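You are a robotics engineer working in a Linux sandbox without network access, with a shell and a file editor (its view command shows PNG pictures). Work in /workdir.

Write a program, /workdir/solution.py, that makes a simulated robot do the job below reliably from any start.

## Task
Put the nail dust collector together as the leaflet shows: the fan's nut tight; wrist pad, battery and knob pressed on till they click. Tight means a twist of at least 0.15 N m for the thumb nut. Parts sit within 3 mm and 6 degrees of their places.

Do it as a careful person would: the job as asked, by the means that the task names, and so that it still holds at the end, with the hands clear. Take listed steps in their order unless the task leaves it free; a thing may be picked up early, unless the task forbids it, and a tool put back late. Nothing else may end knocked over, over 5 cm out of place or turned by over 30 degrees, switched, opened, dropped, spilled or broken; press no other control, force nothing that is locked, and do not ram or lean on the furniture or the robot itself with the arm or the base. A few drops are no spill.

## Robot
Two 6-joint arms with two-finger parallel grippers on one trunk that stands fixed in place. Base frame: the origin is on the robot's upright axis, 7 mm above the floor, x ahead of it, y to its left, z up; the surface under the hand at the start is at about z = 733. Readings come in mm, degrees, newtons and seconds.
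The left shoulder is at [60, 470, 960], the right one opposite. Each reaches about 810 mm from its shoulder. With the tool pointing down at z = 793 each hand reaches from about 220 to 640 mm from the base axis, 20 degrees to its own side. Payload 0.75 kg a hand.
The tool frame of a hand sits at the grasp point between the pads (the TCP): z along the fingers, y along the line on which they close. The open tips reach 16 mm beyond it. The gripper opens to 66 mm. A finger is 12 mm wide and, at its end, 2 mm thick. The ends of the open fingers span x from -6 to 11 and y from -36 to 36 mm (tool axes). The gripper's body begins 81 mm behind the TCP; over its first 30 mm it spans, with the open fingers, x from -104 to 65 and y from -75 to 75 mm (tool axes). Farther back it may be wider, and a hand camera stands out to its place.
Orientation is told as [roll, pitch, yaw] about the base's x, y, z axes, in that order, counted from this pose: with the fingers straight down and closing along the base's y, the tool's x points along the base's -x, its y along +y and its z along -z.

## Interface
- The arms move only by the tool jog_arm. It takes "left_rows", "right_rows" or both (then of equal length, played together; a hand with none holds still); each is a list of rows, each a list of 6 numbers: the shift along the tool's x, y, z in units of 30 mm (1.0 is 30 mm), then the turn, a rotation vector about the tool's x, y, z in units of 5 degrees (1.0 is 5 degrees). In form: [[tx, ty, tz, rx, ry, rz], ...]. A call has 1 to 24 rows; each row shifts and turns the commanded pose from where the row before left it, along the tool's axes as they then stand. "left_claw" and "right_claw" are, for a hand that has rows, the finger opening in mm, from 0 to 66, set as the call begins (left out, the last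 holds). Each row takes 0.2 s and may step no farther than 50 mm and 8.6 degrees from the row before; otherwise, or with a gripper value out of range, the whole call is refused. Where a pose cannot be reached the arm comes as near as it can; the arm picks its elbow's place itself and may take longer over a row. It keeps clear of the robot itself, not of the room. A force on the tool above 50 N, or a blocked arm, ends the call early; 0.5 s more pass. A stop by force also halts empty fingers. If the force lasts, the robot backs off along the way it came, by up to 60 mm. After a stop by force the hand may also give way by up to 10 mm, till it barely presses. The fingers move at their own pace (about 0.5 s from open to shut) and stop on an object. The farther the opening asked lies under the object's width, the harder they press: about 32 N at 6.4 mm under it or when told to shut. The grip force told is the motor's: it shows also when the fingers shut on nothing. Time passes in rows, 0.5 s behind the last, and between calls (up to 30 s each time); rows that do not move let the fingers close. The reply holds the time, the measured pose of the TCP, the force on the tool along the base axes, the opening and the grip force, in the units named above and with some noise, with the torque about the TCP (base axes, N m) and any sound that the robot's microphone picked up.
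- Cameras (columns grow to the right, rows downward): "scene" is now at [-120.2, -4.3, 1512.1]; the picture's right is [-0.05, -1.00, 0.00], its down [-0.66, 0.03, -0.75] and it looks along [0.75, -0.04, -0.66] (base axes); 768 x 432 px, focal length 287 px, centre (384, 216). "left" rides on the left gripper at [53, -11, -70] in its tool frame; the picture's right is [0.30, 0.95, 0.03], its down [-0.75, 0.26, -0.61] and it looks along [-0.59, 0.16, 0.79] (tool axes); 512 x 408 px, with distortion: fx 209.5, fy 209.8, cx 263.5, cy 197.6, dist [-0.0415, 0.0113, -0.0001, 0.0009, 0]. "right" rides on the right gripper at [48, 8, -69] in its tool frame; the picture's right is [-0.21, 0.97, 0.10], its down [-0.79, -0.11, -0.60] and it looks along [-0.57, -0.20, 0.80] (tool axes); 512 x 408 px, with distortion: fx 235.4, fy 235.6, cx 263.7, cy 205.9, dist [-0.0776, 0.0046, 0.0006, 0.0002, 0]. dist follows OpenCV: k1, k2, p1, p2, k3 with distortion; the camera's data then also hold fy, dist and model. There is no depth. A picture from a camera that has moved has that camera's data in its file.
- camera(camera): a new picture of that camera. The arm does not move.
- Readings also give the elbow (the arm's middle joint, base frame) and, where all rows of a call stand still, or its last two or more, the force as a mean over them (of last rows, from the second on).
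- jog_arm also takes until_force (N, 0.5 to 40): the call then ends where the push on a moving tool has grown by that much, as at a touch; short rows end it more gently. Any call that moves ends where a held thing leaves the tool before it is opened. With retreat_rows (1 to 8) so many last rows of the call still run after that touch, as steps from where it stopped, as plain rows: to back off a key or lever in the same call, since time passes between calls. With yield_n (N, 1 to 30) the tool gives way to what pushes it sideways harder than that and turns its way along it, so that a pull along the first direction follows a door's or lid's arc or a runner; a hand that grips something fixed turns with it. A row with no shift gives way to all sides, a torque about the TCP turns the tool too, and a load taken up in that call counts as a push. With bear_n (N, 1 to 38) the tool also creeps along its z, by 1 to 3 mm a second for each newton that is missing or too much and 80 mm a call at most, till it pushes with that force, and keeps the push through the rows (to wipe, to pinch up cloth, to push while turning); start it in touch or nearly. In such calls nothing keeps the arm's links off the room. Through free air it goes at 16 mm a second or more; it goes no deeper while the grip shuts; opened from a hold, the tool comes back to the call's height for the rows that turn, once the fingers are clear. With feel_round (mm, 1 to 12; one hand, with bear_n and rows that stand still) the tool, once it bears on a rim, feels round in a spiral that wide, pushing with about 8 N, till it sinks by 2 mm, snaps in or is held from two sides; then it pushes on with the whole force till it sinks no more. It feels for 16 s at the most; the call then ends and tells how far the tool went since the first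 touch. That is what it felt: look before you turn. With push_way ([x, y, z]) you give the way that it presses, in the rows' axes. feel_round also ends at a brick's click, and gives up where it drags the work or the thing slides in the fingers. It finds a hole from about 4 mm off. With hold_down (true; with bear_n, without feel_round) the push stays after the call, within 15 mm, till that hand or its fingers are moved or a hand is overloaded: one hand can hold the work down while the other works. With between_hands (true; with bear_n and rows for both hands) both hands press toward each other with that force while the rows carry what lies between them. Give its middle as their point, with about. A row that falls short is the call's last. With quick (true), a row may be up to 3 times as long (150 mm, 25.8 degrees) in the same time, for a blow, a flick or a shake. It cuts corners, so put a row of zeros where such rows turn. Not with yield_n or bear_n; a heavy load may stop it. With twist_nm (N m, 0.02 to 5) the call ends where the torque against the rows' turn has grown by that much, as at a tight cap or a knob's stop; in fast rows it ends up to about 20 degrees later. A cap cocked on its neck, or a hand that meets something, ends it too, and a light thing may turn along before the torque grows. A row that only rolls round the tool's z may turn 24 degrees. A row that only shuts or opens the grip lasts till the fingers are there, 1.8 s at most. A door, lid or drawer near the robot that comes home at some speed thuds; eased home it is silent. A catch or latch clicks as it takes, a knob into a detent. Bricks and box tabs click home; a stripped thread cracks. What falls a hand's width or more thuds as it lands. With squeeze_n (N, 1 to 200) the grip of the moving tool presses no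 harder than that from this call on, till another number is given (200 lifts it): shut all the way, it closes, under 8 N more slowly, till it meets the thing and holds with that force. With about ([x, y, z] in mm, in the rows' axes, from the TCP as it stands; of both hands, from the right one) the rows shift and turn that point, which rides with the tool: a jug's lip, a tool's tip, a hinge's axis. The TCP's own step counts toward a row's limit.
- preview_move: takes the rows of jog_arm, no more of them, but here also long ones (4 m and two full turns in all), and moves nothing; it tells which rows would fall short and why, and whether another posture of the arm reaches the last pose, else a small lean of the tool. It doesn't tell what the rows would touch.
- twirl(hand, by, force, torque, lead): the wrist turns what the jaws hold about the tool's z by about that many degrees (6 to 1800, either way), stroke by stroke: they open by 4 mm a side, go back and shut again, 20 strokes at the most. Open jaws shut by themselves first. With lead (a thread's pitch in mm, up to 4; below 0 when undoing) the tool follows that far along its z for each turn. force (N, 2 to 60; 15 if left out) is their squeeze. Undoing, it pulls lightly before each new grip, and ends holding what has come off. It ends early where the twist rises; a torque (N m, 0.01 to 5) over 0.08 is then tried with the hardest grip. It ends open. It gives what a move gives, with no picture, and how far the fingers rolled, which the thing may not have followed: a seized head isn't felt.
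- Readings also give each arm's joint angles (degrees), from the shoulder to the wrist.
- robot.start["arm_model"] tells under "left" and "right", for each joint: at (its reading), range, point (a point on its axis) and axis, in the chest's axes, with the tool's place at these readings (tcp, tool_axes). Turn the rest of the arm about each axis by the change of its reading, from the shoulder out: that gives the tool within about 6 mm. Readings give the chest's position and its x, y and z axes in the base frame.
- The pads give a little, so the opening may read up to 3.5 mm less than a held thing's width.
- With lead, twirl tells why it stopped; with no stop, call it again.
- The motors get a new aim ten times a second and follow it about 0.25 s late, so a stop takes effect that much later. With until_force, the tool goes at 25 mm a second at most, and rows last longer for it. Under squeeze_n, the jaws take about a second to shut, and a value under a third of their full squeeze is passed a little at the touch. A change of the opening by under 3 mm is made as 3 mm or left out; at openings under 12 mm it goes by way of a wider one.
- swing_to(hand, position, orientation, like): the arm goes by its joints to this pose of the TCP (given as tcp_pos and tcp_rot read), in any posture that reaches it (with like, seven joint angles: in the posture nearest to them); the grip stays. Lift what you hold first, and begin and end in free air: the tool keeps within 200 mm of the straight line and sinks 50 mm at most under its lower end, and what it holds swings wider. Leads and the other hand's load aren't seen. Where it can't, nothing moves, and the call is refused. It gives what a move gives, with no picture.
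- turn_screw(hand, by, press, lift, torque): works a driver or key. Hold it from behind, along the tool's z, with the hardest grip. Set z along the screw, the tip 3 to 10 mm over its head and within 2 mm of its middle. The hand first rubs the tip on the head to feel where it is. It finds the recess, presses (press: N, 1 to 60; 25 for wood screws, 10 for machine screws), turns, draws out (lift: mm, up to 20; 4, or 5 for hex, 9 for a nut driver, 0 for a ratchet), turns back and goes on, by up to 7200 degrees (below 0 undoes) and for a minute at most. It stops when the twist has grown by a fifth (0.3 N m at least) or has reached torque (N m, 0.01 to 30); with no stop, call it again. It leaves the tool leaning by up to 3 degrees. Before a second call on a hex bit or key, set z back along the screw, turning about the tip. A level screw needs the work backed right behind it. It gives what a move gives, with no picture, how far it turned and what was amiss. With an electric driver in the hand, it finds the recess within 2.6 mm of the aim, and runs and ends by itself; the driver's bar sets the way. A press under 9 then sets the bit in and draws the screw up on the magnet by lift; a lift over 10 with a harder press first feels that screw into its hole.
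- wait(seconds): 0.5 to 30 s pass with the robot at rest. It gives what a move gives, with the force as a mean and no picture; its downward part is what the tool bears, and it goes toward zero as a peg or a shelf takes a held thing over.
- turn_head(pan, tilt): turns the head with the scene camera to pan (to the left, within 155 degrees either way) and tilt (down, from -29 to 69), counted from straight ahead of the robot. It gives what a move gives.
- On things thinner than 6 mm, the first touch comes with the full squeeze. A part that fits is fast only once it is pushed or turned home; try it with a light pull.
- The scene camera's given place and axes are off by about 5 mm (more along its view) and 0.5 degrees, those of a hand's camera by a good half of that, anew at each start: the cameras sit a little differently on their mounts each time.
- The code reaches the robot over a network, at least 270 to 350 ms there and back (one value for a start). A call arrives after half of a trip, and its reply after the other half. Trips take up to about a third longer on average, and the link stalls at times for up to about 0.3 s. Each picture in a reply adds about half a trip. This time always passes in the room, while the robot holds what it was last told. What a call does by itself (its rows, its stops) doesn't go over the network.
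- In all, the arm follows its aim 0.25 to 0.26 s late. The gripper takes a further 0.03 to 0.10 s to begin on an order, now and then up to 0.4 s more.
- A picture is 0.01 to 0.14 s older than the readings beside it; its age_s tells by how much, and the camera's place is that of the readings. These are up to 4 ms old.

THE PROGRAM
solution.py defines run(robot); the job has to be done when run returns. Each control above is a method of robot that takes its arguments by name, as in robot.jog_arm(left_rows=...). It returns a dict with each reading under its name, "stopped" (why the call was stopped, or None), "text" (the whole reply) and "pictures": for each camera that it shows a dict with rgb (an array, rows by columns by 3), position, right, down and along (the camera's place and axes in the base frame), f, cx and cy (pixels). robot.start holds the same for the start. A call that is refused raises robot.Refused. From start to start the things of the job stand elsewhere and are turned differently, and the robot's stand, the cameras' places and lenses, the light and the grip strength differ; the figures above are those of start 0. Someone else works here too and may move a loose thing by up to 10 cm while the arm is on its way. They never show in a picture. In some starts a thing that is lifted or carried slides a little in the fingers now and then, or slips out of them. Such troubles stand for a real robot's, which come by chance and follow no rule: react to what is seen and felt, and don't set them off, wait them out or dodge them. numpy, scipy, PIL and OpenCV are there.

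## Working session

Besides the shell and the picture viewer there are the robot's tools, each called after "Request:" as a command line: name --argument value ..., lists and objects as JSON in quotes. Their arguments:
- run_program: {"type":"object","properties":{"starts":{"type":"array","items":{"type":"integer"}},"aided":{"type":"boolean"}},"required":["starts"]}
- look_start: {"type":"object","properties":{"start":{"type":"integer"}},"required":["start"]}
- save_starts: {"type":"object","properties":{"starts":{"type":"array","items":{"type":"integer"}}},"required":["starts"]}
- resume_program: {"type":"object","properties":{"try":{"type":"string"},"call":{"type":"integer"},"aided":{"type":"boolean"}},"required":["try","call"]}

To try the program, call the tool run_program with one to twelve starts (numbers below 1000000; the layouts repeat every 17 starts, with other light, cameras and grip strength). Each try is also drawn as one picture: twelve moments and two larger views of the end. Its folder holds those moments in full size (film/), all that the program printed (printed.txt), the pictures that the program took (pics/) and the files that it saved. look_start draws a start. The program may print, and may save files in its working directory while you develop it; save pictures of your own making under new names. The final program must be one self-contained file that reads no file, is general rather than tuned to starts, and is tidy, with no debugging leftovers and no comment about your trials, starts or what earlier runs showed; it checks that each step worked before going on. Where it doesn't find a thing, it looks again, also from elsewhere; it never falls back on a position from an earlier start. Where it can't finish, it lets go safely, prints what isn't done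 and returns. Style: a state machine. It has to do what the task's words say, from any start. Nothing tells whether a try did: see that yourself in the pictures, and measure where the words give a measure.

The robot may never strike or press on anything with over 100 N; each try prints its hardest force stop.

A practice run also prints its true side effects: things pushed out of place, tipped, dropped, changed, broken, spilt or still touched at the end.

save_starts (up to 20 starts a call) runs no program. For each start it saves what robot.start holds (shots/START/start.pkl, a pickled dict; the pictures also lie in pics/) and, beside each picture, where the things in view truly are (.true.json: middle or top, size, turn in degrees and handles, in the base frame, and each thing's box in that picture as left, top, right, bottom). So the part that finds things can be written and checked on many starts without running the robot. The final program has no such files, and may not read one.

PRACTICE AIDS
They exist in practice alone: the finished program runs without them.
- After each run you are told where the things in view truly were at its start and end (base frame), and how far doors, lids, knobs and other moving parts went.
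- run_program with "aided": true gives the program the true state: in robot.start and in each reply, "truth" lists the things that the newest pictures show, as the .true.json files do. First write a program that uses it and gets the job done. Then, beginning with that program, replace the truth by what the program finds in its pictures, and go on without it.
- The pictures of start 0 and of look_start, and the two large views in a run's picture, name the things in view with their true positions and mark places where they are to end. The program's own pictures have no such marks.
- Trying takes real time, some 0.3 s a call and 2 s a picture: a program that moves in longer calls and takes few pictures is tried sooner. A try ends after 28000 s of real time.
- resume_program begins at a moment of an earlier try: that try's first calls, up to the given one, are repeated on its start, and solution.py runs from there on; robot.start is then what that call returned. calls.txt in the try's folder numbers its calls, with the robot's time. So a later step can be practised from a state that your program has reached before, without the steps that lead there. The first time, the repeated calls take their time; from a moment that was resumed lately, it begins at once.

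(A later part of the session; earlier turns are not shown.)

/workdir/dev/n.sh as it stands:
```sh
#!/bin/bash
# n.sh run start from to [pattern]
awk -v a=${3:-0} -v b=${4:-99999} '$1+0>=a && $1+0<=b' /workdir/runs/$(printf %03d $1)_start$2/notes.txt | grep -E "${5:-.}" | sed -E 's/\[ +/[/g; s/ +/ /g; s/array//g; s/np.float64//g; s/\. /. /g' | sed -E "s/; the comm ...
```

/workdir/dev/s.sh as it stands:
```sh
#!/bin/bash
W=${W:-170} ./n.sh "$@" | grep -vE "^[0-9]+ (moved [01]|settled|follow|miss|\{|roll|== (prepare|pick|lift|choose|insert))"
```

```bash
cd /workdir/dev && W=190 ./s.sh 47 123 440 660 | head -150
```

```text
440 == take_over pad left
444 hold (0, 0) 0.63 0.83 51 [-4.4 -0.1 2.9 0.2 2.2 0.5] w 25.60
444 == carry pad left
444 == set_down pad left
444 set down [300 480 0 0 0 -140.]
447 hold kept 0.74 0.74 52 [0.3 -0.3 -0.1 0 0 -0.1] w 25.60
455 == find pad left
458 recognise pad 0.21 82 86 [285. -73.8 16.3 72.7 -65.6 -64.4] moved 126.12 False
461 recognise pad 0.64 66 66 [302.2 480.8 -0.6 0 0 -141.5] moved 6.73 True
464 recognise pad 0.38 78 78 [794.5 -352.9 30.4 27.7 -58.2 -74.1] moved 100.21 True
466 recognise pad 0.00 0 82 [467.7 -45.8 83.3 0 0 98.1] moved 270.13 True
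469 recognise pad 0.55 66 66 [302.1 481.3 -3.1 0 0 40 ] moved 0.50 False
469 reconsider 0.51 0.54
469 track pad 0.53 0.56 66 all 0.56 66 [-0.3 -0.7 -3. 0 0 1.6]
469 near left board 0.91 44 [0.9 2.1 -0.8 0 0 -0.2]
469 plan 3.40 left tilt 30.00 skew (0, 0) at [-7.7 0 30.9]
472 track pad 0.60 0.91 66 all 0.91 66 [-3.1 -0.7 -5.3 0 0 -0.5]
476 track pad 0.83 0.83 66 all 0.76 132 [-0.4 0.4 1.5 0 0 0.2]
479 hold kept 0.70 0.70 53 [0.3 -0.6 0.2 0 0 0 ] w 25.60
479 == carry pad left
479 == align pad left
481 view [120.2 118.2 50.6] 0.62
482 hold (0, 0) 0.38 0.95 51 [-5. 0.5 3.1 -0.7 -1.3 0.2] w 25.60
482 track base 0.63 0.63 267 all 0.64 267 [2.1 -1.8 0.1 0 0 0.4]
482 host duct 0.64 192 [0.1 -0.1 0 0 0 -0.2]
482 SETBACK it cannot be seated as it is held
482 == recover pad left
487 == carry pad left
487 == set_down pad left
487 set down [270 345. 0 0 0 120.]
489 hold kept 0.78 0.78 50 [0.2 -0.3 -0.2 0.1 0 -0.7] w 25.60
497 == find pad left
499 recognise pad 0.76 83 83 [287. 353. 11.4 62.6 -33.2 -53.4] moved 22.68 True
501 recognise pad 0.63 78 80 [275.1 369.3 26.5 0.1 -21. 113.9] moved 121.41 True
503 recognise pad 0.78 66 66 [269.4 343. 1. 0 0 120.1] moved 5.25 False
503 reconsider 0.65 0.65
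503 track pad 0.54 0.72 78 all 0.60 163 [-0.3 -1.1 0.3 -5.8 -0.4 1. ]
503 near left board 0.93 169 [1.8 1. -1.5 0 0 -0.2]
503 near knob 0.55 137 [-3. -2.9 1.2 0 0 0 ]
503 relay 19.21 Counter({'table': 617, 'air': 118, 'seat': 2})
503 plan 17.39 left tilt 34.60 skew (0, 0) at [49.3 9.8 21.5]
506 track pad 0.57 0.55 71 all 0.55 71 [-0.8 -2.7 4.4 1.2 -0.7 1.6]
510 track pad 0.59 0.61 69 all 0.63 69 [3.1 -7.7 -0.5 2.4 -0.1 -0.6]
512 SETBACK something is in the way
512 == recover pad left
517 == find pad left
519 recognise pad 0.73 85 85 [287.6 352.2 19.9 62.3 -37.3 -50.3] moved 15.12 True
521 recognise pad 0.81 66 66 [269.4 343.1 1. 0 0 120.3] moved 5.31 False
521 reconsider 0.62 0.63
521 track pad 0.58 0.58 80 all 0.58 165 [-1.8 -4.9 -1.6 -0.6 0.8 -3.2]
521 near left board 0.94 167 [1.6 1.1 -1.3 0.1 0 -0.1]
521 near knob 0.61 137 [-1.9 -3.2 0.6 0 0 0 ]
521 relay 21.77 Counter({'table': 618, 'air': 118, 'seat': 2})
521 plan 17.48 left tilt 29.62 skew (0, 0) at [43.7 11.9 21.5]
524 track pad 0.36 0.43 80 all 0.20 247 [11. 17.2 -1.3 20.7 0.1 1.6]
524 SETBACK it is not where it was
524 == recover pad left
529 == check duct left
531 track base 0.79 0.78 176 all 0.78 176 [-0.5 1.5 0 0 0 0.2]
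531 host base 0.77 176 [0 0 0 0 0 -0.]
531 check 0.90 177 [-0.4 0.9 0.5 2.1 0.6 -0.8] (T([-38.8, 0 , 55.5]), 0.0, 0)
531 == calibrate_overview duct left
533 scene 0.71 [5. 1.1] 0.38
534 == find pad left
536 recognise pad 0.73 85 85 [287.4 352.5 16.7 62.3 -36.1 -51.5] moved 15.36 True
538 recognise pad 0.80 66 66 [269.2 343.1 1.1 0 0 120.2] moved 5.42 False
538 reconsider 0.67 0.66
538 track pad 0.59 0.61 80 all 0.59 163 [-1.2 -3.3 -1. -1.5 1.1 -2.5]
538 near left board 0.92 169 [1.7 1.1 -1.7 0 0 -0.2]
538 near knob 0.58 137 [-2.5 -2.7 1.1 0 0 0 ]
538 relay 22.05 Counter({'table': 623, 'air': 120, 'seat': 2})
538 plan 20.29 left tilt 31.26 skew (0, 0) at [49.3 9.8 21.5]
541 track pad 0.27 0.60 64 all 0.59 64 [-4.5 21.4 3.6 22.3 -0.7 2.2]
541 SETBACK it is not where it was
541 == recover pad left
546 == find pad left
548 recognise pad 0.75 85 85 [287.1 353.3 23.8 65.3 -37.5 -50.8] moved 12.44 True
550 recognise pad 0.73 66 66 [269.2 343.3 1.3 0.4 -0.3 120.3] moved 5.16 False
550 reconsider 0.63 0.64
550 track pad 0.54 0.55 82 all 0.51 167 [0.5 -6.1 -1.5 0.2 -0.5 -0.2]
550 near left board 0.92 168 [1.6 1.1 -1.6 0.1 0 -0.2]
550 near knob 0.54 137 [-2.2 -2.9 0.7 0 0 0 ]
550 relay 21.97 Counter({'table': 614, 'air': 120, 'seat': 2})
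550 plan 20.47 left tilt 26.12 skew (0, 0) at [43.7 11.9 21.5]
553 track pad 0.33 0.46 79 all 0.21 248 [11.3 14.7 -2.3 17.5 0.2 -0.3]
553 SETBACK it is not where it was
553 == recover pad left
558 == find pad left
560 recognise pad 0.70 85 85 [287.5 352.4 19.4 64.2 -38.2 -50.3] moved 15.78 True
562 recognise pad 0.67 66 66 [273.4 346.3 3.5 -7.6 -19.9 120.1] moved 1.44 True
564 recognise pad 0.80 85 85 [287. 352.6 18.7 63.6 -37.7 -50.4] moved 22.72 False
567 recognise pad 0.23 58 66 [266.9 -80.1 2.8 0 0 95.8] moved 115.74 False
569 recognise pad 0.61 66 66 [269.6 342.8 -1.9 0.4 0 120.2] moved 4.01 False
571 recognise pad 0.15 58 66 [268.3 -91.7 2.8 -0.1 -0.2 95.8] moved 118.81 False
574 recognise pad 0.79 66 66 [269.4 343. 0.6 0 0 120.1] moved 4.69 False
574 reconsider 0.65 0.64
574 track pad 0.57 0.53 80 all 0.63 164 [-1.2 -3.3 -1. -1.2 0.7 -2.3]
574 near left board 0.93 170 [1.8 0.9 -1.7 0 0 -0.2]
574 near knob 0.52 137 [-2.6 -2.6 1. 0 0 0 ]
574 relay 21.82 Counter({'table': 622, 'air': 120, 'seat': 2})
574 plan 21.82 left tilt 71.62 skew (21, 24) at [49.3 0 31.8]
574 path -17.64
574 path via home 7.62 3.00
578 track pad 0.48 0.48 78 all 0.40 232 [0.1 6.1 2.7 20 0 1. ]
578 SETBACK it is not where it was
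578 == recover pad left
583 == find pad left
585 recognise pad 0.79 85 85 [286.9 353. 19.2 63.3 -37.3 -50.7] moved 15.54 True
587 recognise pad 0.63 66 66 [282.2 347.9 1.2 -24.2 -35.3 115.8] moved 9.33 True
589 recognise pad 0.73 84 84 [286.6 353.5 14.9 64.1 -34.8 -52.8] moved 22.68 False
592 recognise pad 0.19 85 86 [287. -93.6 16.3 72.6 -65.4 -64.5] moved 122.22 False
594 recognise pad 0.15 82 86 [285.3 -75.8 15.6 72.1 -64.7 -64.7] moved 127.44 False
596 recognise pad 0.09 58 66 [261.5 -27.3 2.8 -0.2 -0.2 95.8] moved 127.40 False
600 recognise pad 0.26 86 86 [330.2 -527.5 15.5 72. -64.8 -64.8] moved 78.15 False
602 recognise pad 0.28 85 100 [402.5 -346.5 35.2 -124.5 -124.7 5. ] moved 112.52 False
604 recognise pad 0.81 66 66 [269.4 351.8 39.6 -89.2 -156.4 0 ] moved 444.69 False
606 recognise pad 0.21 66 78 [252. 167.1 3. 0.1 -0.2 96.1] moved 102.85 False
608 recognise pad 0.71 83 83 [288.2 356.5 11.3 68.5 -39.7 -49.7] moved 92.14 False
612 recognise pad 0.50 59 66 [270.7 343.9 0.4 0 0 120.9] moved 116.94 False
615 recognise pad 0.28 74 87 [444.4 -560 15.8 90.1 4.6 5.2] moved 115.63 False
617 recognise pad 0.45 28 66 [404.6 -181.9 3. -0.3 -0.4 90 ] moved 115.97 False
619 recognise pad 0.31 52 87 [463.2 -126.7 16.4 0.5 127. 127.1] moved 40.39 False
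621 recognise pad 0.54 51 84 [357.9 92.8 15.1 89.8 6.7 6.7] moved 122.13 False
625 recognise pad 0.00 0 100 [266.6 347.5 34.8 100.1 149.6 0 ] moved 227.07 False
627 recognise pad 0.00 0 100 [266.6 347.5 34.8 100.1 149.6 0 ] moved 236.77 False
630 recognise pad 0.21 66 66 [625.8 -423.8 2.7 0 -0.2 0 ] moved 29.82 False
632 recognise pad 0.42 78 80 [723.7 -145.3 2.6 0 0 95.1] moved 150.17 False
634 recognise pad 0.74 66 66 [286.5 354.2 15.8 62.3 -36.5 -50.3] moved 567.74 False
636 recognise pad 0.15 78 78 [510.4 164.4 2.9 0 0.2 18.1] moved 149.43 False
640 recognise pad 0.04 66 66 [655.9 325.5 3.2 0.2 0.5 107.8] moved 57.72 False
642 recognise pad 0.00 0 87 [266.6 347.5 34.8 100.1 149.6 0 ] moved 387.24 False
642 SETBACK not found
642 == recover pad left
647 == check duct left
649 track base 0.73 0.74 175 all 0.73 175 [0 0 0 0 0 -0.1]
649 host base 0.71 175 [0 0 0 0 0 -0.]
649 check 0.91 177 [-0.2 1. 0.7 2.2 0.6 -0.7] (T([-38.8, 0 , 55.5]), 0.0, 0)
649 == calibrate_overview duct left
651 scene 0.70 [5.1 1.1] 0.51
652 == find pad left
654 recognise pad 0.74 85 85 [287.3 353. 19.3 64.3 -36.5 -51.7] moved 15.88 True
656 recognise pad 0.61 66 66 [270 342.4 -0.8 0 0 120.3] moved 4.53 True
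658 recognise pad 0.71 84 84 [286.7 353.6 14.1 64.2 -34.1 -53.1] moved 22.60 False
```

```bash
cd /workdir/dev && cat mk.py && python mk.py 47 123 499 501 503 506 510 524 && cat ../src/c_parts.py
```

```text
"""mk.py run start call... : pictures with marks"""
from dv import *
import sys
def marked(L,i,z=2):
    while L[i][0]!='camera': i-=1
    S=L[i][2]['pictures'][L[i][1]['camera']]; M=L[i][2].get('marks',[]); poses={}
    for cam,p in M: poses.update(p)
    return draw(Picture(S,M[-1][0] if M else np.eye(4)),[(SHAPES[k],T) for k,T in poses.items()],z)
if __name__=='__main__':
    L=load(int(sys.argv[1]),sys.argv[2]); I=[int(x) for x in sys.argv[3:]]
    sheet([marked(L,i) for i in I],2 if len(I) in(2,4) else min(3,len(I)),'a.png',I,(512,408) if len(I)>4 or len(I)==3 else (640,510))


# ---------------------------------------------------------------- the parts

# Sections of the finger on the tool's +y side: z, least and most x, least and most y beyond the pad.
FINGER = ((16.2, -1.7, 7.9, 0, 2.9), (-20, -15, 15, 3, 19), (-32, -19.5, 18, 4.5, 25), (-64, -22, 19, 5, 36))
PAD_MIDDLE, PAD_HALF, TIP = 3.0, 4.8, 16.2
PINCH = shift(PAD_MIDDLE, 0, TIP - 5)

# Places on the base, whose x runs toward the console and whose y toward the battery.
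FAN = (-38.5, 11.5)
WELL = (65.5, 34.6)
PIN = (65.5, -34.7)
BOARD = 5.5  # thickness of the two boards on the table
HEIGHT_DOUBT = 2.5  # how deep a thing may seem to lie in the table or a board


def base_shape():
    shape = Shape(Box((-103, -77.5, 0), (103, 77.5, 16.8)), Box((30.2, -71.8, 0), (99.7, 71.8, 39.9)),
                  Drum(3, 17, 53.5, *FAN), Drum(2.5, 40, 49.5, *PIN))
    shape.rounded_box((FAN[0] - 51.8, FAN[1] - 51.8, 17.1), (FAN[0] + 51.8, FAN[1] + 51.8, 22.5), 0.1, (22, 22, 2), DARK)
    shape.rectangle((*WELL, 40.4), (20.5, 12.8), (12, 8), DARK)
    shape.circle((*FAN, 21.8), 19.8, 30, LIGHT)
    shape.circle((*FAN, 53.5), 2.9, 8)
    shape.rod((*FAN, 25), (*FAN, 51), 5, ANY, 3.8)
    shape.circle((*PIN, 49.5), 2.8, 8)
    shape.rod((*PIN, 40.4), (*PIN, 49.5), 3, ANY, 2.8)
    shape.rounded_box((29.7, -72.4, 13.3), (100.2, 72.4, 40.4), 3.8, (14, 28, 3), underside=False)
    shape.rounded_box((-104, -78.2, -2), (104, 78.2, 17.1), 3.6, (30, 24, 2), BLUE, underside=False)
    return shape


def rotor_shape():
    shape = Shape(Drum(16.3, 0, 19.2), envelopes=(Drum(44.7, 1, 10),))
    shape.circle((0, 0, 19.2), 16.2, 32)
    shape.circle((0, 0, 19.2), 4, 24, DARK)
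    shape.rod((0, 0, 11), (0, 0, 19), 3, ANY, 16.2)
    shape.colour = CHARCOAL
    blade = ((17, 3, 1.2), (32, 4, 1.2), (44.7, 12.3, 1.2), (44.7, 45.9, 10.2), (32, 43.4, 10.4), (17, 45, 10.8))
    for yaw in np.arange(7) * 360 / 7:
        corners = [place(turn(z=yaw + angle), (radius, 0, z)) for radius, angle, z in blade]
        for start, end, count in zip(corners, corners[1:], (2, 3, 5, 3, 2)):
            shape.line(start, end, count)
    return shape


def duct_shape():
    shape = Shape(Box((-60.6, -72.1, 0), (-53, 72.1, 77.2)), Box((53, -72.1, 0), (60.6, 72.1, 77.2)),
                  Box((-60.6, 64.5, 0), (60.6, 72.1, 77.2)), Box((-60.6, -72.1, 0), (60.6, -41.5, 77.2)),
                  envelopes=(Box((-54, -42, 40), (54, 65, 43.5)),))
    shape.rectangle((0, 0, 77.2), (60.6, 72.1), (26, 30))
    shape.rectangle((0, 0, 0.6), (60.6, 72.1), (14, 16))
    for x, y in itertools.product((-60.6, 60.6), (-72.1, 72.1)):
        shape.line((x, y, 0), (x, y, 77.2), 10)
    shape.rectangle((0, -57.4, 77.2), (30.6, 4.9), (18, 5), DARK)
    shape.rectangle((0, FAN[1], 77.2), (52.5, 52.5), (22, 22), DARK)
    shape.fine = True
    for bar, gap, side in itertools.product(np.arange(-3, 4) * 14.44, np.array([-1.5, -0.5, 0.5, 1.5]) * 14.44, (-1, 1)):
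        shape.add([(bar + 1.3 * side, FAN[1] + gap, 44)], (0, side, 0), LIGHT)
        shape.add([(gap, FAN[1] + bar + 1.3 * side, 44)], (-side, 0, 0), LIGHT)
    shape.aliases = [shift(*14.44 * way) for way in ring(4)]
    return shape


def filter_shape(tint):
    bars = [Box((-52, y - half, 0), (52, y + half, 15.5)) for y, half in ((-50, 2), (0, 3.7), (50, 2))]
    shape = Shape(Box((-52, -52, 0), (52, 52, 5.8)), *bars, *[Box((x - 2, -52, 0), (x + 2, 52, 15.5)) for x in (-50, 50)])
    shape.rounded_box((-52, -52, 0.5), (52, 52, 15.5), 0.1, (22, 22, 2), tint)
    for y in (-25.85, 25.85):
        shape.rectangle((0, y, 5.8), (-48, 22.15), (16, 7), tint)
    shape.fine = True
    for y in (-25.85, 25.85):
        shape.rectangle((0, y, 15.5), (48, 22.15), (20, 9))
    return shape


def grille_shape():
    shape = Shape(Box((-52.2, -52.2, 0), (52.2, 52.2, 4.6)), Box((-17, -2.9, 0), (17, 2.9, 15.4)))
    shape.rectangle((0, 0, 4.6), (52.2, 52.2), (30, 30))
    shape.fine = True
    for x, y in itertools.product((np.arange(12) - 5.5) * 7.7, (-27, 27)):
        shape.rectangle((x, y, 4.6), (1.9, 18.1), (1, 8 if abs(x) > 40 else 2), DARK)
    shape.aliases = [shift(7.7 * slots) for slots in (-2, -1, 1, 2)]
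    shape.rectangle((0, 0, 15.4), (17, 2.9), (8, 2))
    return shape


def wheel_shape(height, tint, colour, bore):
    """A cylinder with chamfered ends and a bore from below. An end has a crease where the wall shows, else a contour."""
    shape = Shape(Drum(13.3, 1, height - 1), Drum(12.3, 0, height))
    shape.colour = colour
    shape.circle((0, 0, height), 12.3, 28, ANY, 0, np.tile(-UP - 0.3 * ring(28), 2))
    shape.add(ring(28) * 12.3, np.cross(ring(28), UP), ANY, 0, np.tile(UP - 0.3 * ring(28), 2))
    shape.add(ring(16) * bore, np.cross(ring(16), UP), DARK)
    shape.circle((0, 0, height - 1.5), 11.9, 36, tint, 1.5, np.tile(UP, 2))
    shape.circle((0, 0, 1.5), 11.9, 36, tint, 1.5, np.tile(-UP, 2))
    shape.rod((0, 0, 1), (0, 0, height - 1), 4, tint, 13.4)
    return shape


def pad_shape():
    shape = Shape(Box((-55.6, -11.3, 13.1), (55.6, 11.3, 29.9)), Box((-28.7, -3.7, 0.4), (28.7, 3.7, 14)),
                  envelopes=(Box((-57.7, -13.4, 11), (57.7, 13.4, 32)),))
    shape.colour = ROSE
    shape.rounded_box((-57.7, -13.4, 11), (57.7, 13.4, 32), 7, (22, 7, 4), PINK)
    shape.fine = True
    shape.rounded_box((-28.7, -3.7, 0.4), (28.7, 3.7, 13), 0.1, (12, 2, 3))
    return shape


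def board_shape(peg, *blocks):
    """A board with a peg, and blocks for holding parts."""
    shape = Shape(Box((-139, -146, -20), (139, 146, BOARD - HEIGHT_DOUBT)), Drum(2.8, 0, 14.5, *peg), *blocks)
    shape.rectangle((0, 0, BOARD), (137.5, 144.7), (28, 28), BLUE)
    shape.fine = True
    shape.circle((*peg, 14.5), 2.8, 6)
    for block in blocks:
        shape.rounded_box(block.low, block.high, 0.1, (16, 5, 2))
    return shape


def nut_shape():
    shape = wheel_shape(12.5, YELLOW, BRASS, 3.9)
    shape.circle((0, 0, 12.5), 3.9, 16, DARK)
    return shape


def battery_shape():
    shape = Shape(Box((-18.2, -10.6, 0.8), (18.2, 10.6, 67.3)), envelopes=(Box((-19, -11.4, 0), (19, 11.4, 68.1)),))
    shape.colour = COBALT
    shape.rounded_box((-19, -11.4, 0), (19, 11.4, 68.1), 2.8, (7, 4, 11), BLUE)
    shape.fine = True  # seen aslant, its sides mirror the table and lose their colour
    shape.rounded_box((-19, -11.4, 0), (19, 11.4, 68.1), 2.8, (13, 8, 19))
    return shape


def leaflet_point(across, up):
    """The point of the leaflet's face at these shares of its width and height."""
    return np.array([420 * across - 210, 150 * up - 92, 265 * up])


def leaflet_shape():
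    shape = Shape(envelopes=tuple(Box(leaflet_point(0, up) - (12, 16, 0), (222, 100, 265 * up + 45)) for up in np.arange(7) / 7))
    corners = [leaflet_point(*corner) for corner in ((0, 0), (1, 0), (1, 1), (0, 1))]
    for i in range(4):
        shape.line(corners[i], corners[(i + 1) % 4], (30, 16)[i % 2], LIGHT)
    return shape


# A way for a part to lie on a level surface: its pose over the middle of its footprint, and the
# turn about the vertical after which it looks the same again, and the cost of putting it down that way.
Rest = namedtuple('Rest', 'pose period cost', defaults=(0.0,))
# The tool's pose in the part's frame, the part's width there, and the cost of choosing this grasp.
Grasp = namedtuple('Grasp', 'pose width cost')
# seat: the pose in the host's frame; turns: the yaws that it may have there; entry: how far above the
# seat it meets its guide; hold: how it is fastened; foot: the half sides of the rectangle that goes into a close
# guide, below zero for one that goes over it.
Part = namedtuple('Part', 'shape rests grasps host seat turns entry hold foot', defaults=(None, None))


def grasps(point, bite, width, yaws, tilts=range(-50, 51, 10), cost=0.0, tilt_cost=1.0):
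    """Grasps from above with the fingertips `bite` beyond the point, tilted about the closing line."""
    found = []
    for yaw, tilt in itertools.product(yaws, tilts):
        sag = PAD_HALF * abs(math.sin(math.radians(tilt))) - bite * (1 - math.cos(math.radians(tilt)))
        pose = shift(*point) @ shift(z=max(sag, 0)) @ turn(z=yaw) @ turn(y=180 + tilt) @ shift(-PAD_MIDDLE, 0, bite - TIP)
        found.append(Grasp(pose, width, cost + tilt_cost * (tilt / 30) ** 2))
    return found


def regrasps(frame, found):
    """Grasps of a part that lies another way up, as the frame tells."""
    return [grasp._replace(pose=inverse(frame) @ grasp.pose) for grasp in found]


def upright(period):
    return [Rest(np.eye(4), period)]


def filter_part(tint, height):
    by_frame = [grasp for x, y in itertools.product((-50, 50), (-22, 22)) for grasp in grasps((x, y, 11.8), 3.7, 4, CROSSWISE, cost=2)]
    return Part(filter_shape(tint), upright(180), grasps((0, 0, 11.8), 3.7, 7.4, HALVES) + by_frame, 'duct', shift(0, FAN[1], height),
                HALVES, 77.2 - height, 'friction', (52, 52))


def wheel_part(shape, height, bite, has_back, *seating):
    """The nut or the knob. Grasps from which the camera looks along its axis cost more, as its tilt does not show then."""
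    top = shape.cloud()[:, 2].max()
    side, back = shift(-top / 2, 0, 13.3) @ turn(y=90), shift(z=top) @ turn(y=180)
    rests, rim = [Rest(np.eye(4), 0), Rest(side, 360, 3)], ((0, 0, height), bite, 26.7, ROUND)
    choices = grasps(*rim, range(-60, 1, 10)) + grasps(*rim, range(15, 61, 15), 2)
    for roll, (width, yaws) in itertools.product(range(0, 360, 20), ((top, CROSSWISE), (26.7, HALVES))):
        choices += regrasps(side @ turn(z=roll), grasps((0, 0, 13.3), 5, width, yaws, (0,), 1))
    if has_back:
        rests.append(Rest(back, 0, 3))
        choices += regrasps(back, grasps(*rim, (-55, -40, 40, 55), tilt_cost=0))
    return Part(shape, rests, choices, *seating)


def pad_part():
    side, other_side = shift(0, 16, 13.4) @ turn(x=90), shift(0, -16, 13.4) @ turn(x=-90)
    back, tilts = shift(z=32) @ turn(x=180), range(-40, 41, 20)
    choices = grasps((0, 0, 22), 6, 26.6, HALVES)
    for x in (-43, 43):
        choices += grasps((x, 0, 22), 6, 26.6, HALVES, tilts, 2) + regrasps(back, grasps((x, 0, 10.5), 6, 26.6, HALVES, tilts))
        choices += regrasps(side, grasps((x, -5.5, 13.4), 6, 21, HALVES, tilts))
        choices += regrasps(other_side, grasps((x, 5.5, 13.4), 6, 21, HALVES, tilts))
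    return Part(pad_shape(), [Rest(np.eye(4), 180, 4), Rest(side, 360), Rest(back, 180)], choices, 'duct', shift(0, -57.4, 66.2),
                HALVES, 11, 'click', (29, 4.3))


def battery_part():
    rests = [Rest(shift(0, -34, 11.4) @ turn(x=-90), 180), Rest(np.eye(4), 180, 1), Rest(shift(-34, 0, 19) @ turn(y=90), 180, 2)]
    choices = (grasps((0, 0, 50), 7, 38.4, CROSSWISE, range(-120, 121, 10), tilt_cost=0.1) + grasps((0, 0, 55), 10, 23.2, HALVES)
               + regrasps(shift(z=68) @ turn(y=180), grasps((0, 0, 50), 7, 38.4, CROSSWISE, (-110, -90, -70, 70, 90, 110), tilt_cost=0))
               + grasps((0, 0, 18), 5, 23.2, HALVES, (-110, -90, -70, 70, 90, 110), tilt_cost=0))
    return Part(battery_shape(), rests, choices, 'base', shift(*WELL, 17.1), HALVES, 23.3, 'click', (19, 11.4))


ROUND, HALVES, CROSSWISE = range(0, 360, 15), (0, 180), (90, 270)
PARTS = {
    'base': Part(base_shape(), upright(360), grasps((*FAN, 36), 8, 7.6, ROUND), None, None, (), 0),
    'rotor': Part(rotor_shape(), upright(360 / 7), grasps((0, 0, 15.7), 3.5, 32.6, ROUND), 'base', shift(*FAN, 21.8),
                  ROUND, 31.7),
    'nut': wheel_part(nut_shape(), 7.5, 5, False, 'base', shift(*FAN, 41.3), ROUND, 12.2, 'screw'),
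    'duct': Part(duct_shape(), upright(360),
                 [grasp for point, width, yaws in (((56.5, -5, 65), 8, CROSSWISE), ((-56.5, -5, 65), 8, CROSSWISE),
                                                   ((0, 68.1, 65), 8, HALVES), ((0, -56.5, 65), 31, HALVES))
                  for grasp in grasps(point, 12, width, yaws)],
                 'base', shift(FAN[0], 0, 17.1), (0,), 5.4, foot=(-56, -66)),
    'teal filter': filter_part(TEAL, 43.2),
    'yellow filter': filter_part(YELLOW, 58.8),
    'grille': Part(grille_shape(), upright(180), grasps((0, 0, 11), 4.2, 5.8, HALVES) + grasps((0, 0, 11), 4.2, 34, CROSSWISE, cost=2),
                   'duct', shift(0, FAN[1], 74.8), HALVES, 2.4, foot=(52, 52)),
    'pad': pad_part(),
    'battery': battery_part(),
    'knob': wheel_part(wheel_shape(17.4, DARK, CHARCOAL, 3.1), 11, 6, True, 'base', shift(*PIN, 40.4), ROUND, 9.1, 'click'),
}
BOARDS = {'left board': 1, 'right board': -1}
SHAPES = {'trunk': Shape(Box((100, -700, 0), (178, 700, 140))), 'leaflet': leaflet_shape(),
          'left board': board_shape((71.3, -23.4)),
          'right board': board_shape((78.9, 38), Box((22.8, 92.7, BOARD), (109, 115.7, 18.5))),
          **{name: part.shape for name, part in PARTS.items()}}
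```

View /workdir/pics/a.png

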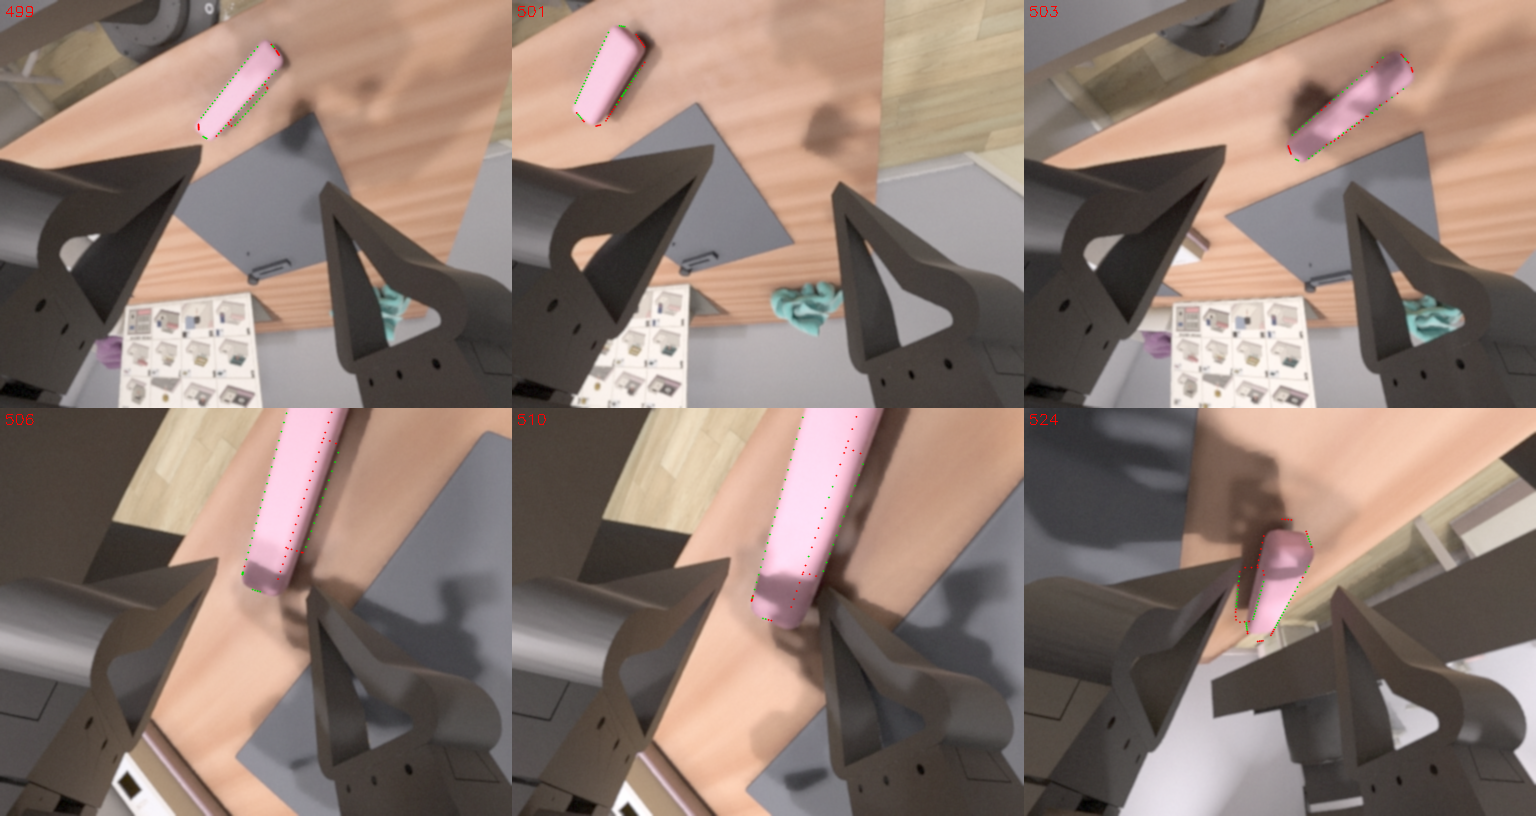

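```bash
cd /workdir/dev && cat dv.py && cat ../src/d_vision.py
```

```text
from sol import *
from tl import *
np.set_printoptions(precision=2,suppress=True,linewidth=170)
def given(c):
    U,_,V=np.linalg.svd(np.c_[c['right'],c['down'],c['along']]); T=shift(*c['position']); T[:3,:3]=U@V; return T
def draw(pic,items,z=2,screens=(),g=.65,reach=2):
    im=cv2.resize(gam(np.clip(pic.rgb,0,255),g),None,fx=z,fy=z,interpolation=cv2.INTER_CUBIC)
    cs,_=cv2.findContours(cv2.resize(pic.covered,None,fx=z,fy=z,interpolation=0),cv2.RETR_LIST,1); cv2.drawContours(im,cs,-1,(0,120,255),1)
    for sh,T in items:
        P,_,off,cl=pic.edges(sh,T,reach,screens)
        for a,o,c in zip(pic.pixels(P),off,cl): cv2.circle(im,tuple((((a+.5)*z-.5)*16).astype(int)),20,(0,230,0) if c>.1 and abs(o)<.8 else (255,0,0),-1,cv2.LINE_AA,4)
    return im
def crop(im,pic,P,z,w):
    u=(pic.pixels(np.array(P,float))*z).astype(int); im=cv2.copyMakeBorder(im,w,w,w,w,0); u=np.clip(u,0,np.array(im.shape[1::-1])-2*w)
    return im[u[1]:u[1]+2*w,u[0]:u[0]+2*w]
def geofit(build,g,free,views,reaches=(5,4,3,3,2,2,2),sig=2.,pose_sig=(.4,.4,.4,.5,.5,3)):
    """views: list of [picture,pose,screens]; fits geometry g and a small pose change per view"""
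    g=dict(g); g0=dict(g); n=len(free); P0=[v[1] for v in views]
    for reach in reaches:
        sh=build(**g); ds=[build(**{**g,k:g[k]+.01}) for k in free]; N=n+6*len(views); H=np.zeros((N,N)); b=np.zeros(N); st=[]
        for i,(pic,T,scr) in enumerate(views):
            P,S,off,cl=pic.edges(sh,T,reach,scr); I=list(range(n))+list(range(n+6*i,n+6*i+6))
            W=1/np.square(pose_sig); H[I[n:],I[n:]]+=W; b[I[n:]]-=W*between(P0[i],T)
            if len(P)<5: continue
            cols=[]
            for d in ds:
                Q=d.seen_from(T,pic.eye)[0]; D=Q[None]-P[:,None]; j=length(D).argmin(1); D=D[np.arange(len(P)),j]; D[length(D)>.1]=0; cols.append((D*S).sum(1)/.01)
            J=np.c_[np.array(cols).T,S@T[:3,:3],np.radians(np.cross(P-T[:3,3],S))@T[:3,:3]]; w=cl/(1+(off/(.35*reach))**2)**2
            H[np.ix_(I,I)]+=J.T@(J*w[:,None]); b[I]+=J.T@(w*off); st.append(np.mean((abs(off)<.8)&(cl>.1)))
        for j,k in enumerate(free): H[j,j]+=1/sig**2; b[j]-=(g[k]-g0[k])/sig**2
        x=np.linalg.solve(H,b)
        for j,k in enumerate(free): g[k]+=x[j]
        for i,v in enumerate(views): v[1]=v[1]@nudge(x[n+6*i:n+6*i+6])
    print(np.array(st),', '.join(f'{k}={v:.1f}' for k,v in g.items())); return g
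import io,zlib,sol
class Dummy:
    class Refused(Exception): pass
def states(n,s): return pickle.load(open(f'/workdir/runs/{n:03d}_start{s}/states.pkl','rb'))
def job_at(n,s,call,state=None):
    S=states(n,s); key=[k for k in S if k[0]<=call and state in(None,k[1])][-1]
    class U(pickle.Unpickler):
        def persistent_load(s,i): return Dummy() if i=='robot' else None if i=='rgb' else getattr(sol,i)
    return U(io.BytesIO(zlib.decompress(S[key]))).load()[0]
def picture_at(L,i,job):
    side=L[i][1]['camera']; S=L[i][2]['pictures'][side]
    if side=='scene': return Picture(S,job.calibration.to_work(shot_pose(S)))
    o=[x[2] for x in L[:i] if 'left_tcp_pos' in x[2]][-1]
    return job.calibration.picture(side,backward(side,read_pose(o[side+'_tcp_pos'],o[side+'_tcp_rot'])),S,o[side+'_grip_width'])
KEY={'base':'base','rotor':'rotor','duct':'duct','teal':'teal filter','yellow':'yellow filter','grille':'grille','nut':'nut','pad':'pad','battery':'battery','knob':'knob'}
def truths(L,i):
    out={}
    for x in L[:i+1]:
        for t in x[2].get('truth',[]):
            out.update({KEY[k]:t for k in KEY if k in t['name'].split() and 'board' not in t['name'] and 'towel' not in t['name'] and 'shirt' not in t['name']})
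    return out
def at(n,s,i,st=None):
    L=load(n,s); J=job_at(n,s,i,st); J.bench.shapes.update(SHAPES); b=J.bench
    for x in b.shapes.values(): x.play=.4
    if not hasattr(b,'checked'): b.checked=list(b.fitted); J.scene_errors=[]
    if L[i][1]['camera']!='scene': J.arm=[a for a in J.arms if a.side==L[i][1]['camera']][0]
    o=[x[2] for x in L[:i] if 'left_tcp_pos' in x[2]][-1]; J.arm.read(o); J.pictures=[picture_at(L,i,J)]
    if st=='check': b.fitted+=[J.name]*(J.name not in b.fitted); b.checked=[x for x in b.checked if x!=J.name]
    return J
def draw2(pic,sh,T,scr=(),z=3):
    im=cv2.resize(gam(np.clip(pic.rgb,0,255),.8),None,fx=z,fy=z,interpolation=cv2.INTER_CUBIC)
    P,S,off,cl=pic.edges(sh,T,2,scr); U=pic.pixels(P)
    for a,s,o,c in zip(U,S,off,cl): cv2.circle(im,tuple((((a+.5)*z-.5)*16).astype(int)),30,(0,0,255) if c<=.1 else (0,230,0) if abs(o)<max(.8,sh.play*length(s)) else (255,0,0),-1,cv2.LINE_AA,4)
    lo=np.maximum(U.min(0)-15,0)*z; hi=(U.max(0)+15)*z; w=(hi-lo).max(); im=cv2.copyMakeBorder(im,0,2000,0,2000,0)
    return im[int(lo[1]):int(lo[1]+w),int(lo[0]):int(lo[0]+w)]


# ---------------------------------------------------------------- pictures

Fit = namedtuple('Fit', 'pose share count information')


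class Picture:
    def __init__(self, shot, pose):
        self.rgb = cv2.GaussianBlur(np.asarray(shot['rgb'], np.float32), (0, 0), 0.6)
        self.brightness = log_colour(np.median(self.rgb[::8, ::8]))
        self.focal = np.array([shot['f'], shot.get('fy', shot['f'])])
        self.centre = np.array([shot['cx'], shot['cy']])
        self.lens = shot.get('dist', np.zeros(5))
        self.pose = pose
        self.covered = np.zeros(self.rgb.shape[:2], np.uint8)

    @property
    def eye(self):
        return self.pose[:3, 3]

    def pixels(self, points):
        local = place(inverse(self.pose), points)
        depth = np.maximum(local[..., 2], 1.0)
        x, y = local[..., 0] / depth, local[..., 1] / depth
        k1, k2, p1, p2, k3 = self.lens
        r2 = np.minimum(x * x + y * y, 3.5)
        swell = 1 + r2 * (k1 + r2 * (k2 + r2 * k3)) + np.clip(2 * (p1 * y + p2 * x), -0.02, 0.02)
        return np.stack([x * swell + p2 * r2, y * swell + p1 * r2], -1) * self.focal + self.centre

    def shows(self, pixels):
        size = np.array(self.covered.shape[::-1])
        cells = np.clip(np.rint(pixels), 0, size - 1).astype(int)
        return ((pixels > 3) & (pixels < size - 4)).all(-1) & (self.covered[cells[..., 1], cells[..., 0]] == 0)

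    def cover(self, points):
        """Marks the convex hull of the points as a part of the picture that tells nothing."""
        hull = cv2.convexHull(np.clip(self.pixels(points), -2e4, 2e4).astype(np.int32))
        cv2.fillConvexPoly(self.covered, hull, 1)
        cv2.polylines(self.covered, [hull], True, 1, 7)

    def colours(self, pixels, image=None):
        return cv2.remap(self.rgb if image is None else image, pixels.astype(np.float32), None, cv2.INTER_CUBIC,
                         borderMode=cv2.BORDER_REPLICATE)

    def edges(self, shape, pose, reach, screens=()):
        """For each edge point in view: where it is, how its image moves across the edge with it,
        how far off (in pixels, within reach) the picture's edge lies, and how clear that edge is."""
        points, tangents, tints = shape.seen_from(pose, self.eye, screens)
        shown = self.shows(self.pixels(points))
        points, tangents, tints = points[shown], tangents[shown], tints[shown]
        if not len(points):
            return points, points, np.zeros(0), np.zeros(0)
        pixels = self.pixels(points)
        along = unit(self.pixels(points + 0.5 * tangents) - pixels)
        across = np.c_[-along[:, 1], along[:, 0]]
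        slopes = ((self.pixels(points[:, None] + 0.1 * np.eye(3)) - pixels[:, None]) * across[:, None]).sum(2) * 10
        steps = np.arange(-reach - 1, reach + 1.01, 0.5)
        track = pixels[:, None] + across[:, None] * steps[:, None]
        profiles = [self.colours(track + along[:, None] * side) for side in (-1.2, 0, 1.2)]
        profile, lengthwise = sum(profiles) / 3, np.sqrt(((profiles[2] - profiles[0])[:, 2:-2] ** 2).mean(2)) / 2.4
        contrast = np.sqrt(((profile[:, 2:] - profile[:, :-2]) ** 2).mean(2))
        change = log_colour(profile[:, :-4]) - log_colour(profile[:, 4:])
        before, middle, after, steps = contrast[:, :-2], contrast[:, 1:-1], contrast[:, 2:], steps[2:-2]
        washed_out = (tints == PINK)[:, None] & np.logical_or.accumulate(profile[:, :-4, 2] > 225, 1)  # overexposed, pink is white
        fitting = (tints == ANY)[:, None] | washed_out | ((change * TINTS[tints][:, None]).sum(2) > 0.08 * length(change))
        fitting &= lengthwise < 0.3 * middle + 0.6
        strength = np.sqrt(middle) * np.exp(-0.8 * (steps / reach) ** 2) * (fitting & (middle >= before) & (middle > after))
        best = np.arange(len(points)), strength.argmax(1)
        bend = np.minimum(before[best] - 2 * middle[best] + after[best], -1e-6)
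        offsets = steps[best[1]] + 0.25 * np.clip((before[best] - after[best]) / bend, -1, 1)
        return points, slopes, offsets, np.clip((middle[best] - 1.5) / 7, 0, 1) * (strength[best] > 0)

    def spacing(self, points):
        """Weights by which points that crowd together in the picture count as one."""
        pixels = (self.pixels(points) @ (1, 1j)).astype(np.complex64)
        return 1 / np.maximum(1 - np.abs(pixels[:, None] - pixels) / 5, 0).sum(1)

    def discord(self, shape, pose, screens=()):
        """What speaks against the pose: a wrong colour inside the shape's edges, or that they all fall on one line."""
        pixels = self.pixels(0.7 * shape.seen_from(pose, self.eye, screens)[0] + 0.3 * shape.middle(pose))
        pixels = pixels[self.shows(pixels)]
        if len(pixels) < 3:
            return 0.0
        colour = np.median(log_colour(self.colours(pixels[None]))[0], 0)
        colours = colour + np.outer((0, 0.15, 0.3), colour > log_colour(248))  # an overexposed channel may be brighter
        miss = shape.colour.distance(np.c_[-np.diff(colours), (colours.mean(1) - self.brightness) / 2]).min()
        long, short = np.linalg.svd(pixels - pixels.mean(0), compute_uv=False)
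        return max(0.0, miss, 0.5 - 3 * short / long)

    def plan_view(self, low, high, pitch, height):
        """Log colours of a level plane on a grid over x (rows) and y (columns), and where it is in view."""
        grid = np.stack(np.meshgrid(np.arange(low[0], high[0], pitch), np.arange(low[1], high[1], pitch), [height],
                                    indexing='ij'), -1)[:, :, 0]
        blur = 0.4 * pitch * self.focal[0] / length(grid.mean((0, 1)) - self.eye)
        pixels = self.pixels(grid)
        return log_colour(self.colours(pixels, cv2.GaussianBlur(self.rgb, (0, 0), blur))), self.shows(pixels)


def log_colour(rgb):
    return np.log(np.maximum(rgb, 0) + 14)


def fit(shape, pose, pictures, slack, reaches=(8, 6, 4, 3, 2, 2), screens=(), pivot=None):
    """Moves the pose till the shape's edges lie on those in the pictures.

    slack tells how far it may be off along and about the axes of the pivot."""
    pivot = shift(*pose[:3, 3]) if pivot is None else pivot
    stiffness = np.diag(2.0 / np.square(slack))
    local, step = inverse(pivot) @ pose, np.zeros(6)
    for reach in reaches:
        found = [picture.edges(shape, pose, reach, screens) for picture in pictures]
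        points, slopes, offsets, clarity = (np.concatenate(column) for column in zip(*found))
        if len(points) < 10:
            return Fit(pose, 0.0, 0, np.zeros((6, 6)))
        levers = points - place(pivot, step[:3])
        jacobian = np.c_[slopes @ pivot[:3, :3], np.radians(np.cross(levers, slopes)) @ pivot[:3, :3]]
        for power in (1, 2, 2):
            weights = clarity / (1 + (offsets / (0.25 * reach + 0.2)) ** 2) ** power
            information = jacobian.T @ (jacobian * weights[:, None])
            change = np.linalg.solve(information + stiffness, jacobian.T @ (weights * offsets) - stiffness @ step)
            step, offsets = step + change, offsets - jacobian @ change
        pose = pivot @ nudge(step) @ local
    matched = (np.abs(offsets) < np.maximum(0.8, shape.play * length(slopes))) & (clarity > 0.1)
    spacing = np.concatenate([picture.spacing(edges[0]) for picture, edges in zip(pictures, found)])
    return Fit(pose, float(np.average(matched, weights=spacing)), len(points), information)


def tilt_of(pose):
    """How far the pose's most upright axis is from the vertical."""
    return arccos(np.abs(pose[2, :3]).max())


def flattened(shape, pose):
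    """The pose turned about the shape's middle till it has no tilt."""
    axis, middle = pose[:3, np.abs(pose[2, :3]).argmax()], shift(*shape.middle(pose))
    return middle @ turn(*unit(np.cross(axis, UP * axis[2])) * tilt_of(pose)) @ inverse(middle) @ pose


def level(slack):
    return np.r_[slack[:3], np.minimum(slack[3:5], 0.15), slack[5]]


def merit(match):
    return match.count * (match.share - 0.35)


def unaliased(shape, match, picture, slack, screens, margin, pivot=None):
    """The match, unless one of the shape's aliases fits better by that margin."""
    others = [fit(shape, match.pose @ alias, [picture], slack, (8, 6, 4, 3, 2, 2), screens, pivot) for alias in shape.aliases]
    better = [other for other in others if other.share > match.share + margin]
    return max([match] + better, key=lambda option: option.share * option.count ** 0.2)


def best_fit(shape, guesses, picture, slack, screens=(), alias_margin=0.1):
    """The best fit from any of the guesses. The thing is taken to lie flat unless it fits clearly better tilted."""
    def best(poses, allowed):
        match = max((fit(shape, pose, [picture], allowed, (10, 8, 6, 4, 3, 2, 2), screens) for pose in poses), key=merit)
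        return unaliased(shape, match, picture, allowed, screens, alias_margin)

    free = best(guesses, slack)
    if tilt_of(free.pose) < 0.5:
        return free
    flat = best([flattened(shape, pose) for pose in [free.pose] + guesses], level(slack))
    return flat if merit(flat) > 0.85 * merit(free) else free


class EdgeMaps:
    """How well the edges of a picture, laid on level planes, agree with each direction and tint."""

    def __init__(self, picture, low, high, pitch):
        self.picture, self.window = picture, (low, high, pitch)
        self.gradients, self.fields, self.maps = {}, {}, {}

    def gradient(self, height):
        if height not in self.gradients:
            colours, shown = self.picture.plan_view(*self.window, height)
            colours = cv2.GaussianBlur(colours, (0, 0), 0.7)
            shown = cv2.erode(shown.astype(np.uint8), np.ones((3, 3)))[..., None]
            self.gradients[height] = [cv2.Sobel(colours, -1, i, 1 - i, scale=0.25) * shown for i in (0, 1)]
        return self.gradients[height]

    def field(self, height, tint):
        if (height, tint) not in self.fields:
            x, y = self.gradient(height)
            if tint == ANY:
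                xx, xy, yy = (x * x).sum(2), (x * y).sum(2), (y * y).sum(2)
                x, y, size = xx - yy, 2 * xy, xx + yy + 0.02
            else:
                x, y = x @ TINTS[tint], y @ TINTS[tint]
                size = np.sqrt(x * x + y * y + 0.01)
            self.fields[height, tint] = x / size, y / size
        return self.fields[height, tint]

    def response(self, height, tint, direction):
        if (height, tint, direction) not in self.maps:
            angle = math.radians(direction) * (2 if tint == ANY else 1)
            x, y = self.field(height, tint)
            self.maps[height, tint, direction] = x * math.cos(angle) + y * math.sin(angle)
        return self.maps[height, tint, direction]


def search(picture, shape, stances, centre, span, count, coarseness=1.0):
    """Likely poses (with scores, best first) of a shape within span of the centre.

    stances: pairs of a pose over the origin and the angle by which it may be turned about the vertical."""
    size = max(length(place(pose, shape.cloud())[:, :2]).max() for pose, _ in stances)
    far = length(picture.eye - [*centre[:2], 0]) / picture.focal[0]
    pitch = coarseness * max(0.7 * far, min(3.5, 1.0 + size / 50))
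    centre, cells = np.array(centre[:2], float), (2 * np.ones(2) * span / pitch).astype(int) + 1
    rim = int((size + 25) / pitch)
    low = centre - (cells // 2 + rim) * pitch
    maps = EdgeMaps(picture, low, low + (cells + 2 * rim + 0.5) * pitch, pitch)
    poses = [turn(z=yaw) @ pose for pose, period in stances
             for yaw in np.linspace(0, period, int(math.radians(period) * size / pitch / 2.2) + 1, endpoint=False)]
    best, best_pose = np.full(cells, -1, np.float32), np.zeros(cells, int)
    for number, pose in enumerate(poses):
        points, tangents, tints = shape.seen_from(shift(*centre) @ pose, picture.eye)
        chosen = np.linspace(0, len(points) - 1, min(len(points), 110)).astype(int)
        points, tangents, tints = points[chosen], tangents[chosen], tints[chosen]
        rays = (points - picture.eye) / (points - picture.eye)[:, 2:]
        heights = np.rint(points[:, 2:] / 10) * 10
        corners = np.clip(np.rint(((points + rays * (heights - points[:, 2:]))[:, :2] - centre) / pitch) + rim, 0, 2 * rim)
        tangents = tangents - rays * tangents[:, 2:]
        directions = np.rint(np.degrees(np.arctan2(tangents[:, 0], -tangents[:, 1])) / 20) % 18 * 20
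        score = np.zeros(cells, np.float32)
        for row, column, *kind in np.c_[corners, heights, tints, directions].astype(int).tolist():
            score += maps.response(*kind)[row:row + cells[0], column:column + cells[1]]
        score /= max(len(points), 30)
        best_pose[score > best] = number
        best = np.maximum(best, score)
    found = []
    for _ in range(count):
        cell = np.unravel_index(best.argmax(), best.shape)
        found.append((float(best[cell]), shift(*(low + (np.array(cell) + rim) * pitch)) @ poses[best_pose[cell]]))
        cv2.circle(best, (int(cell[1]), int(cell[0])), int(max(12, size / 3) / pitch / len(stances)), -1, -1)
    return found


def search_tumbled(picture, shape, rests, point, heights, screens):
    """The best fit of a shape that may lie at any tilt near the point, with its middle at about one of the heights."""
    def refined(pose):
        match = fit(shape, pose, [picture], (10, 10, 15, 10, 10, 10), (13, 10, 8, 6, 4, 3, 2, 2), screens)
        points = place(match.pose, shape.samples[:, :3])
        gaps = np.min([points[:, 2] + 5] + [screen.distance(place(inverse(at), points)) for screen, at in screens], 0)
        return match._replace(share=match.share - 3 * np.mean(gaps < -2) - 2 * picture.discord(shape, match.pose, screens))

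    tilts, matches = np.vstack([np.zeros(3), ring(6) * 20, ring(12) * 40, ring(16) * 62][:4 if len(rests) == 1 else 3]), []
    for rest, height in itertools.product(rests, heights):
        stances = [(shift(z=height) @ turn(*tilt) @ shift(*-shape.middle(rest.pose)) @ rest.pose, rest.period) for tilt in tilts]
        matches += [refined(pose) for _, pose in search(picture, shape, stances, point, 100, 12, 1.7)]
    best = max(matches, key=merit)
    for step in np.random.default_rng(0).normal(0, (3, 3, 6, 6, 6, 5), (40, 6)):
        middle = shift(*shape.middle(best.pose))
        best = max(best, refined(middle @ nudge(step) @ inverse(middle) @ best.pose), key=merit)
    return best
```

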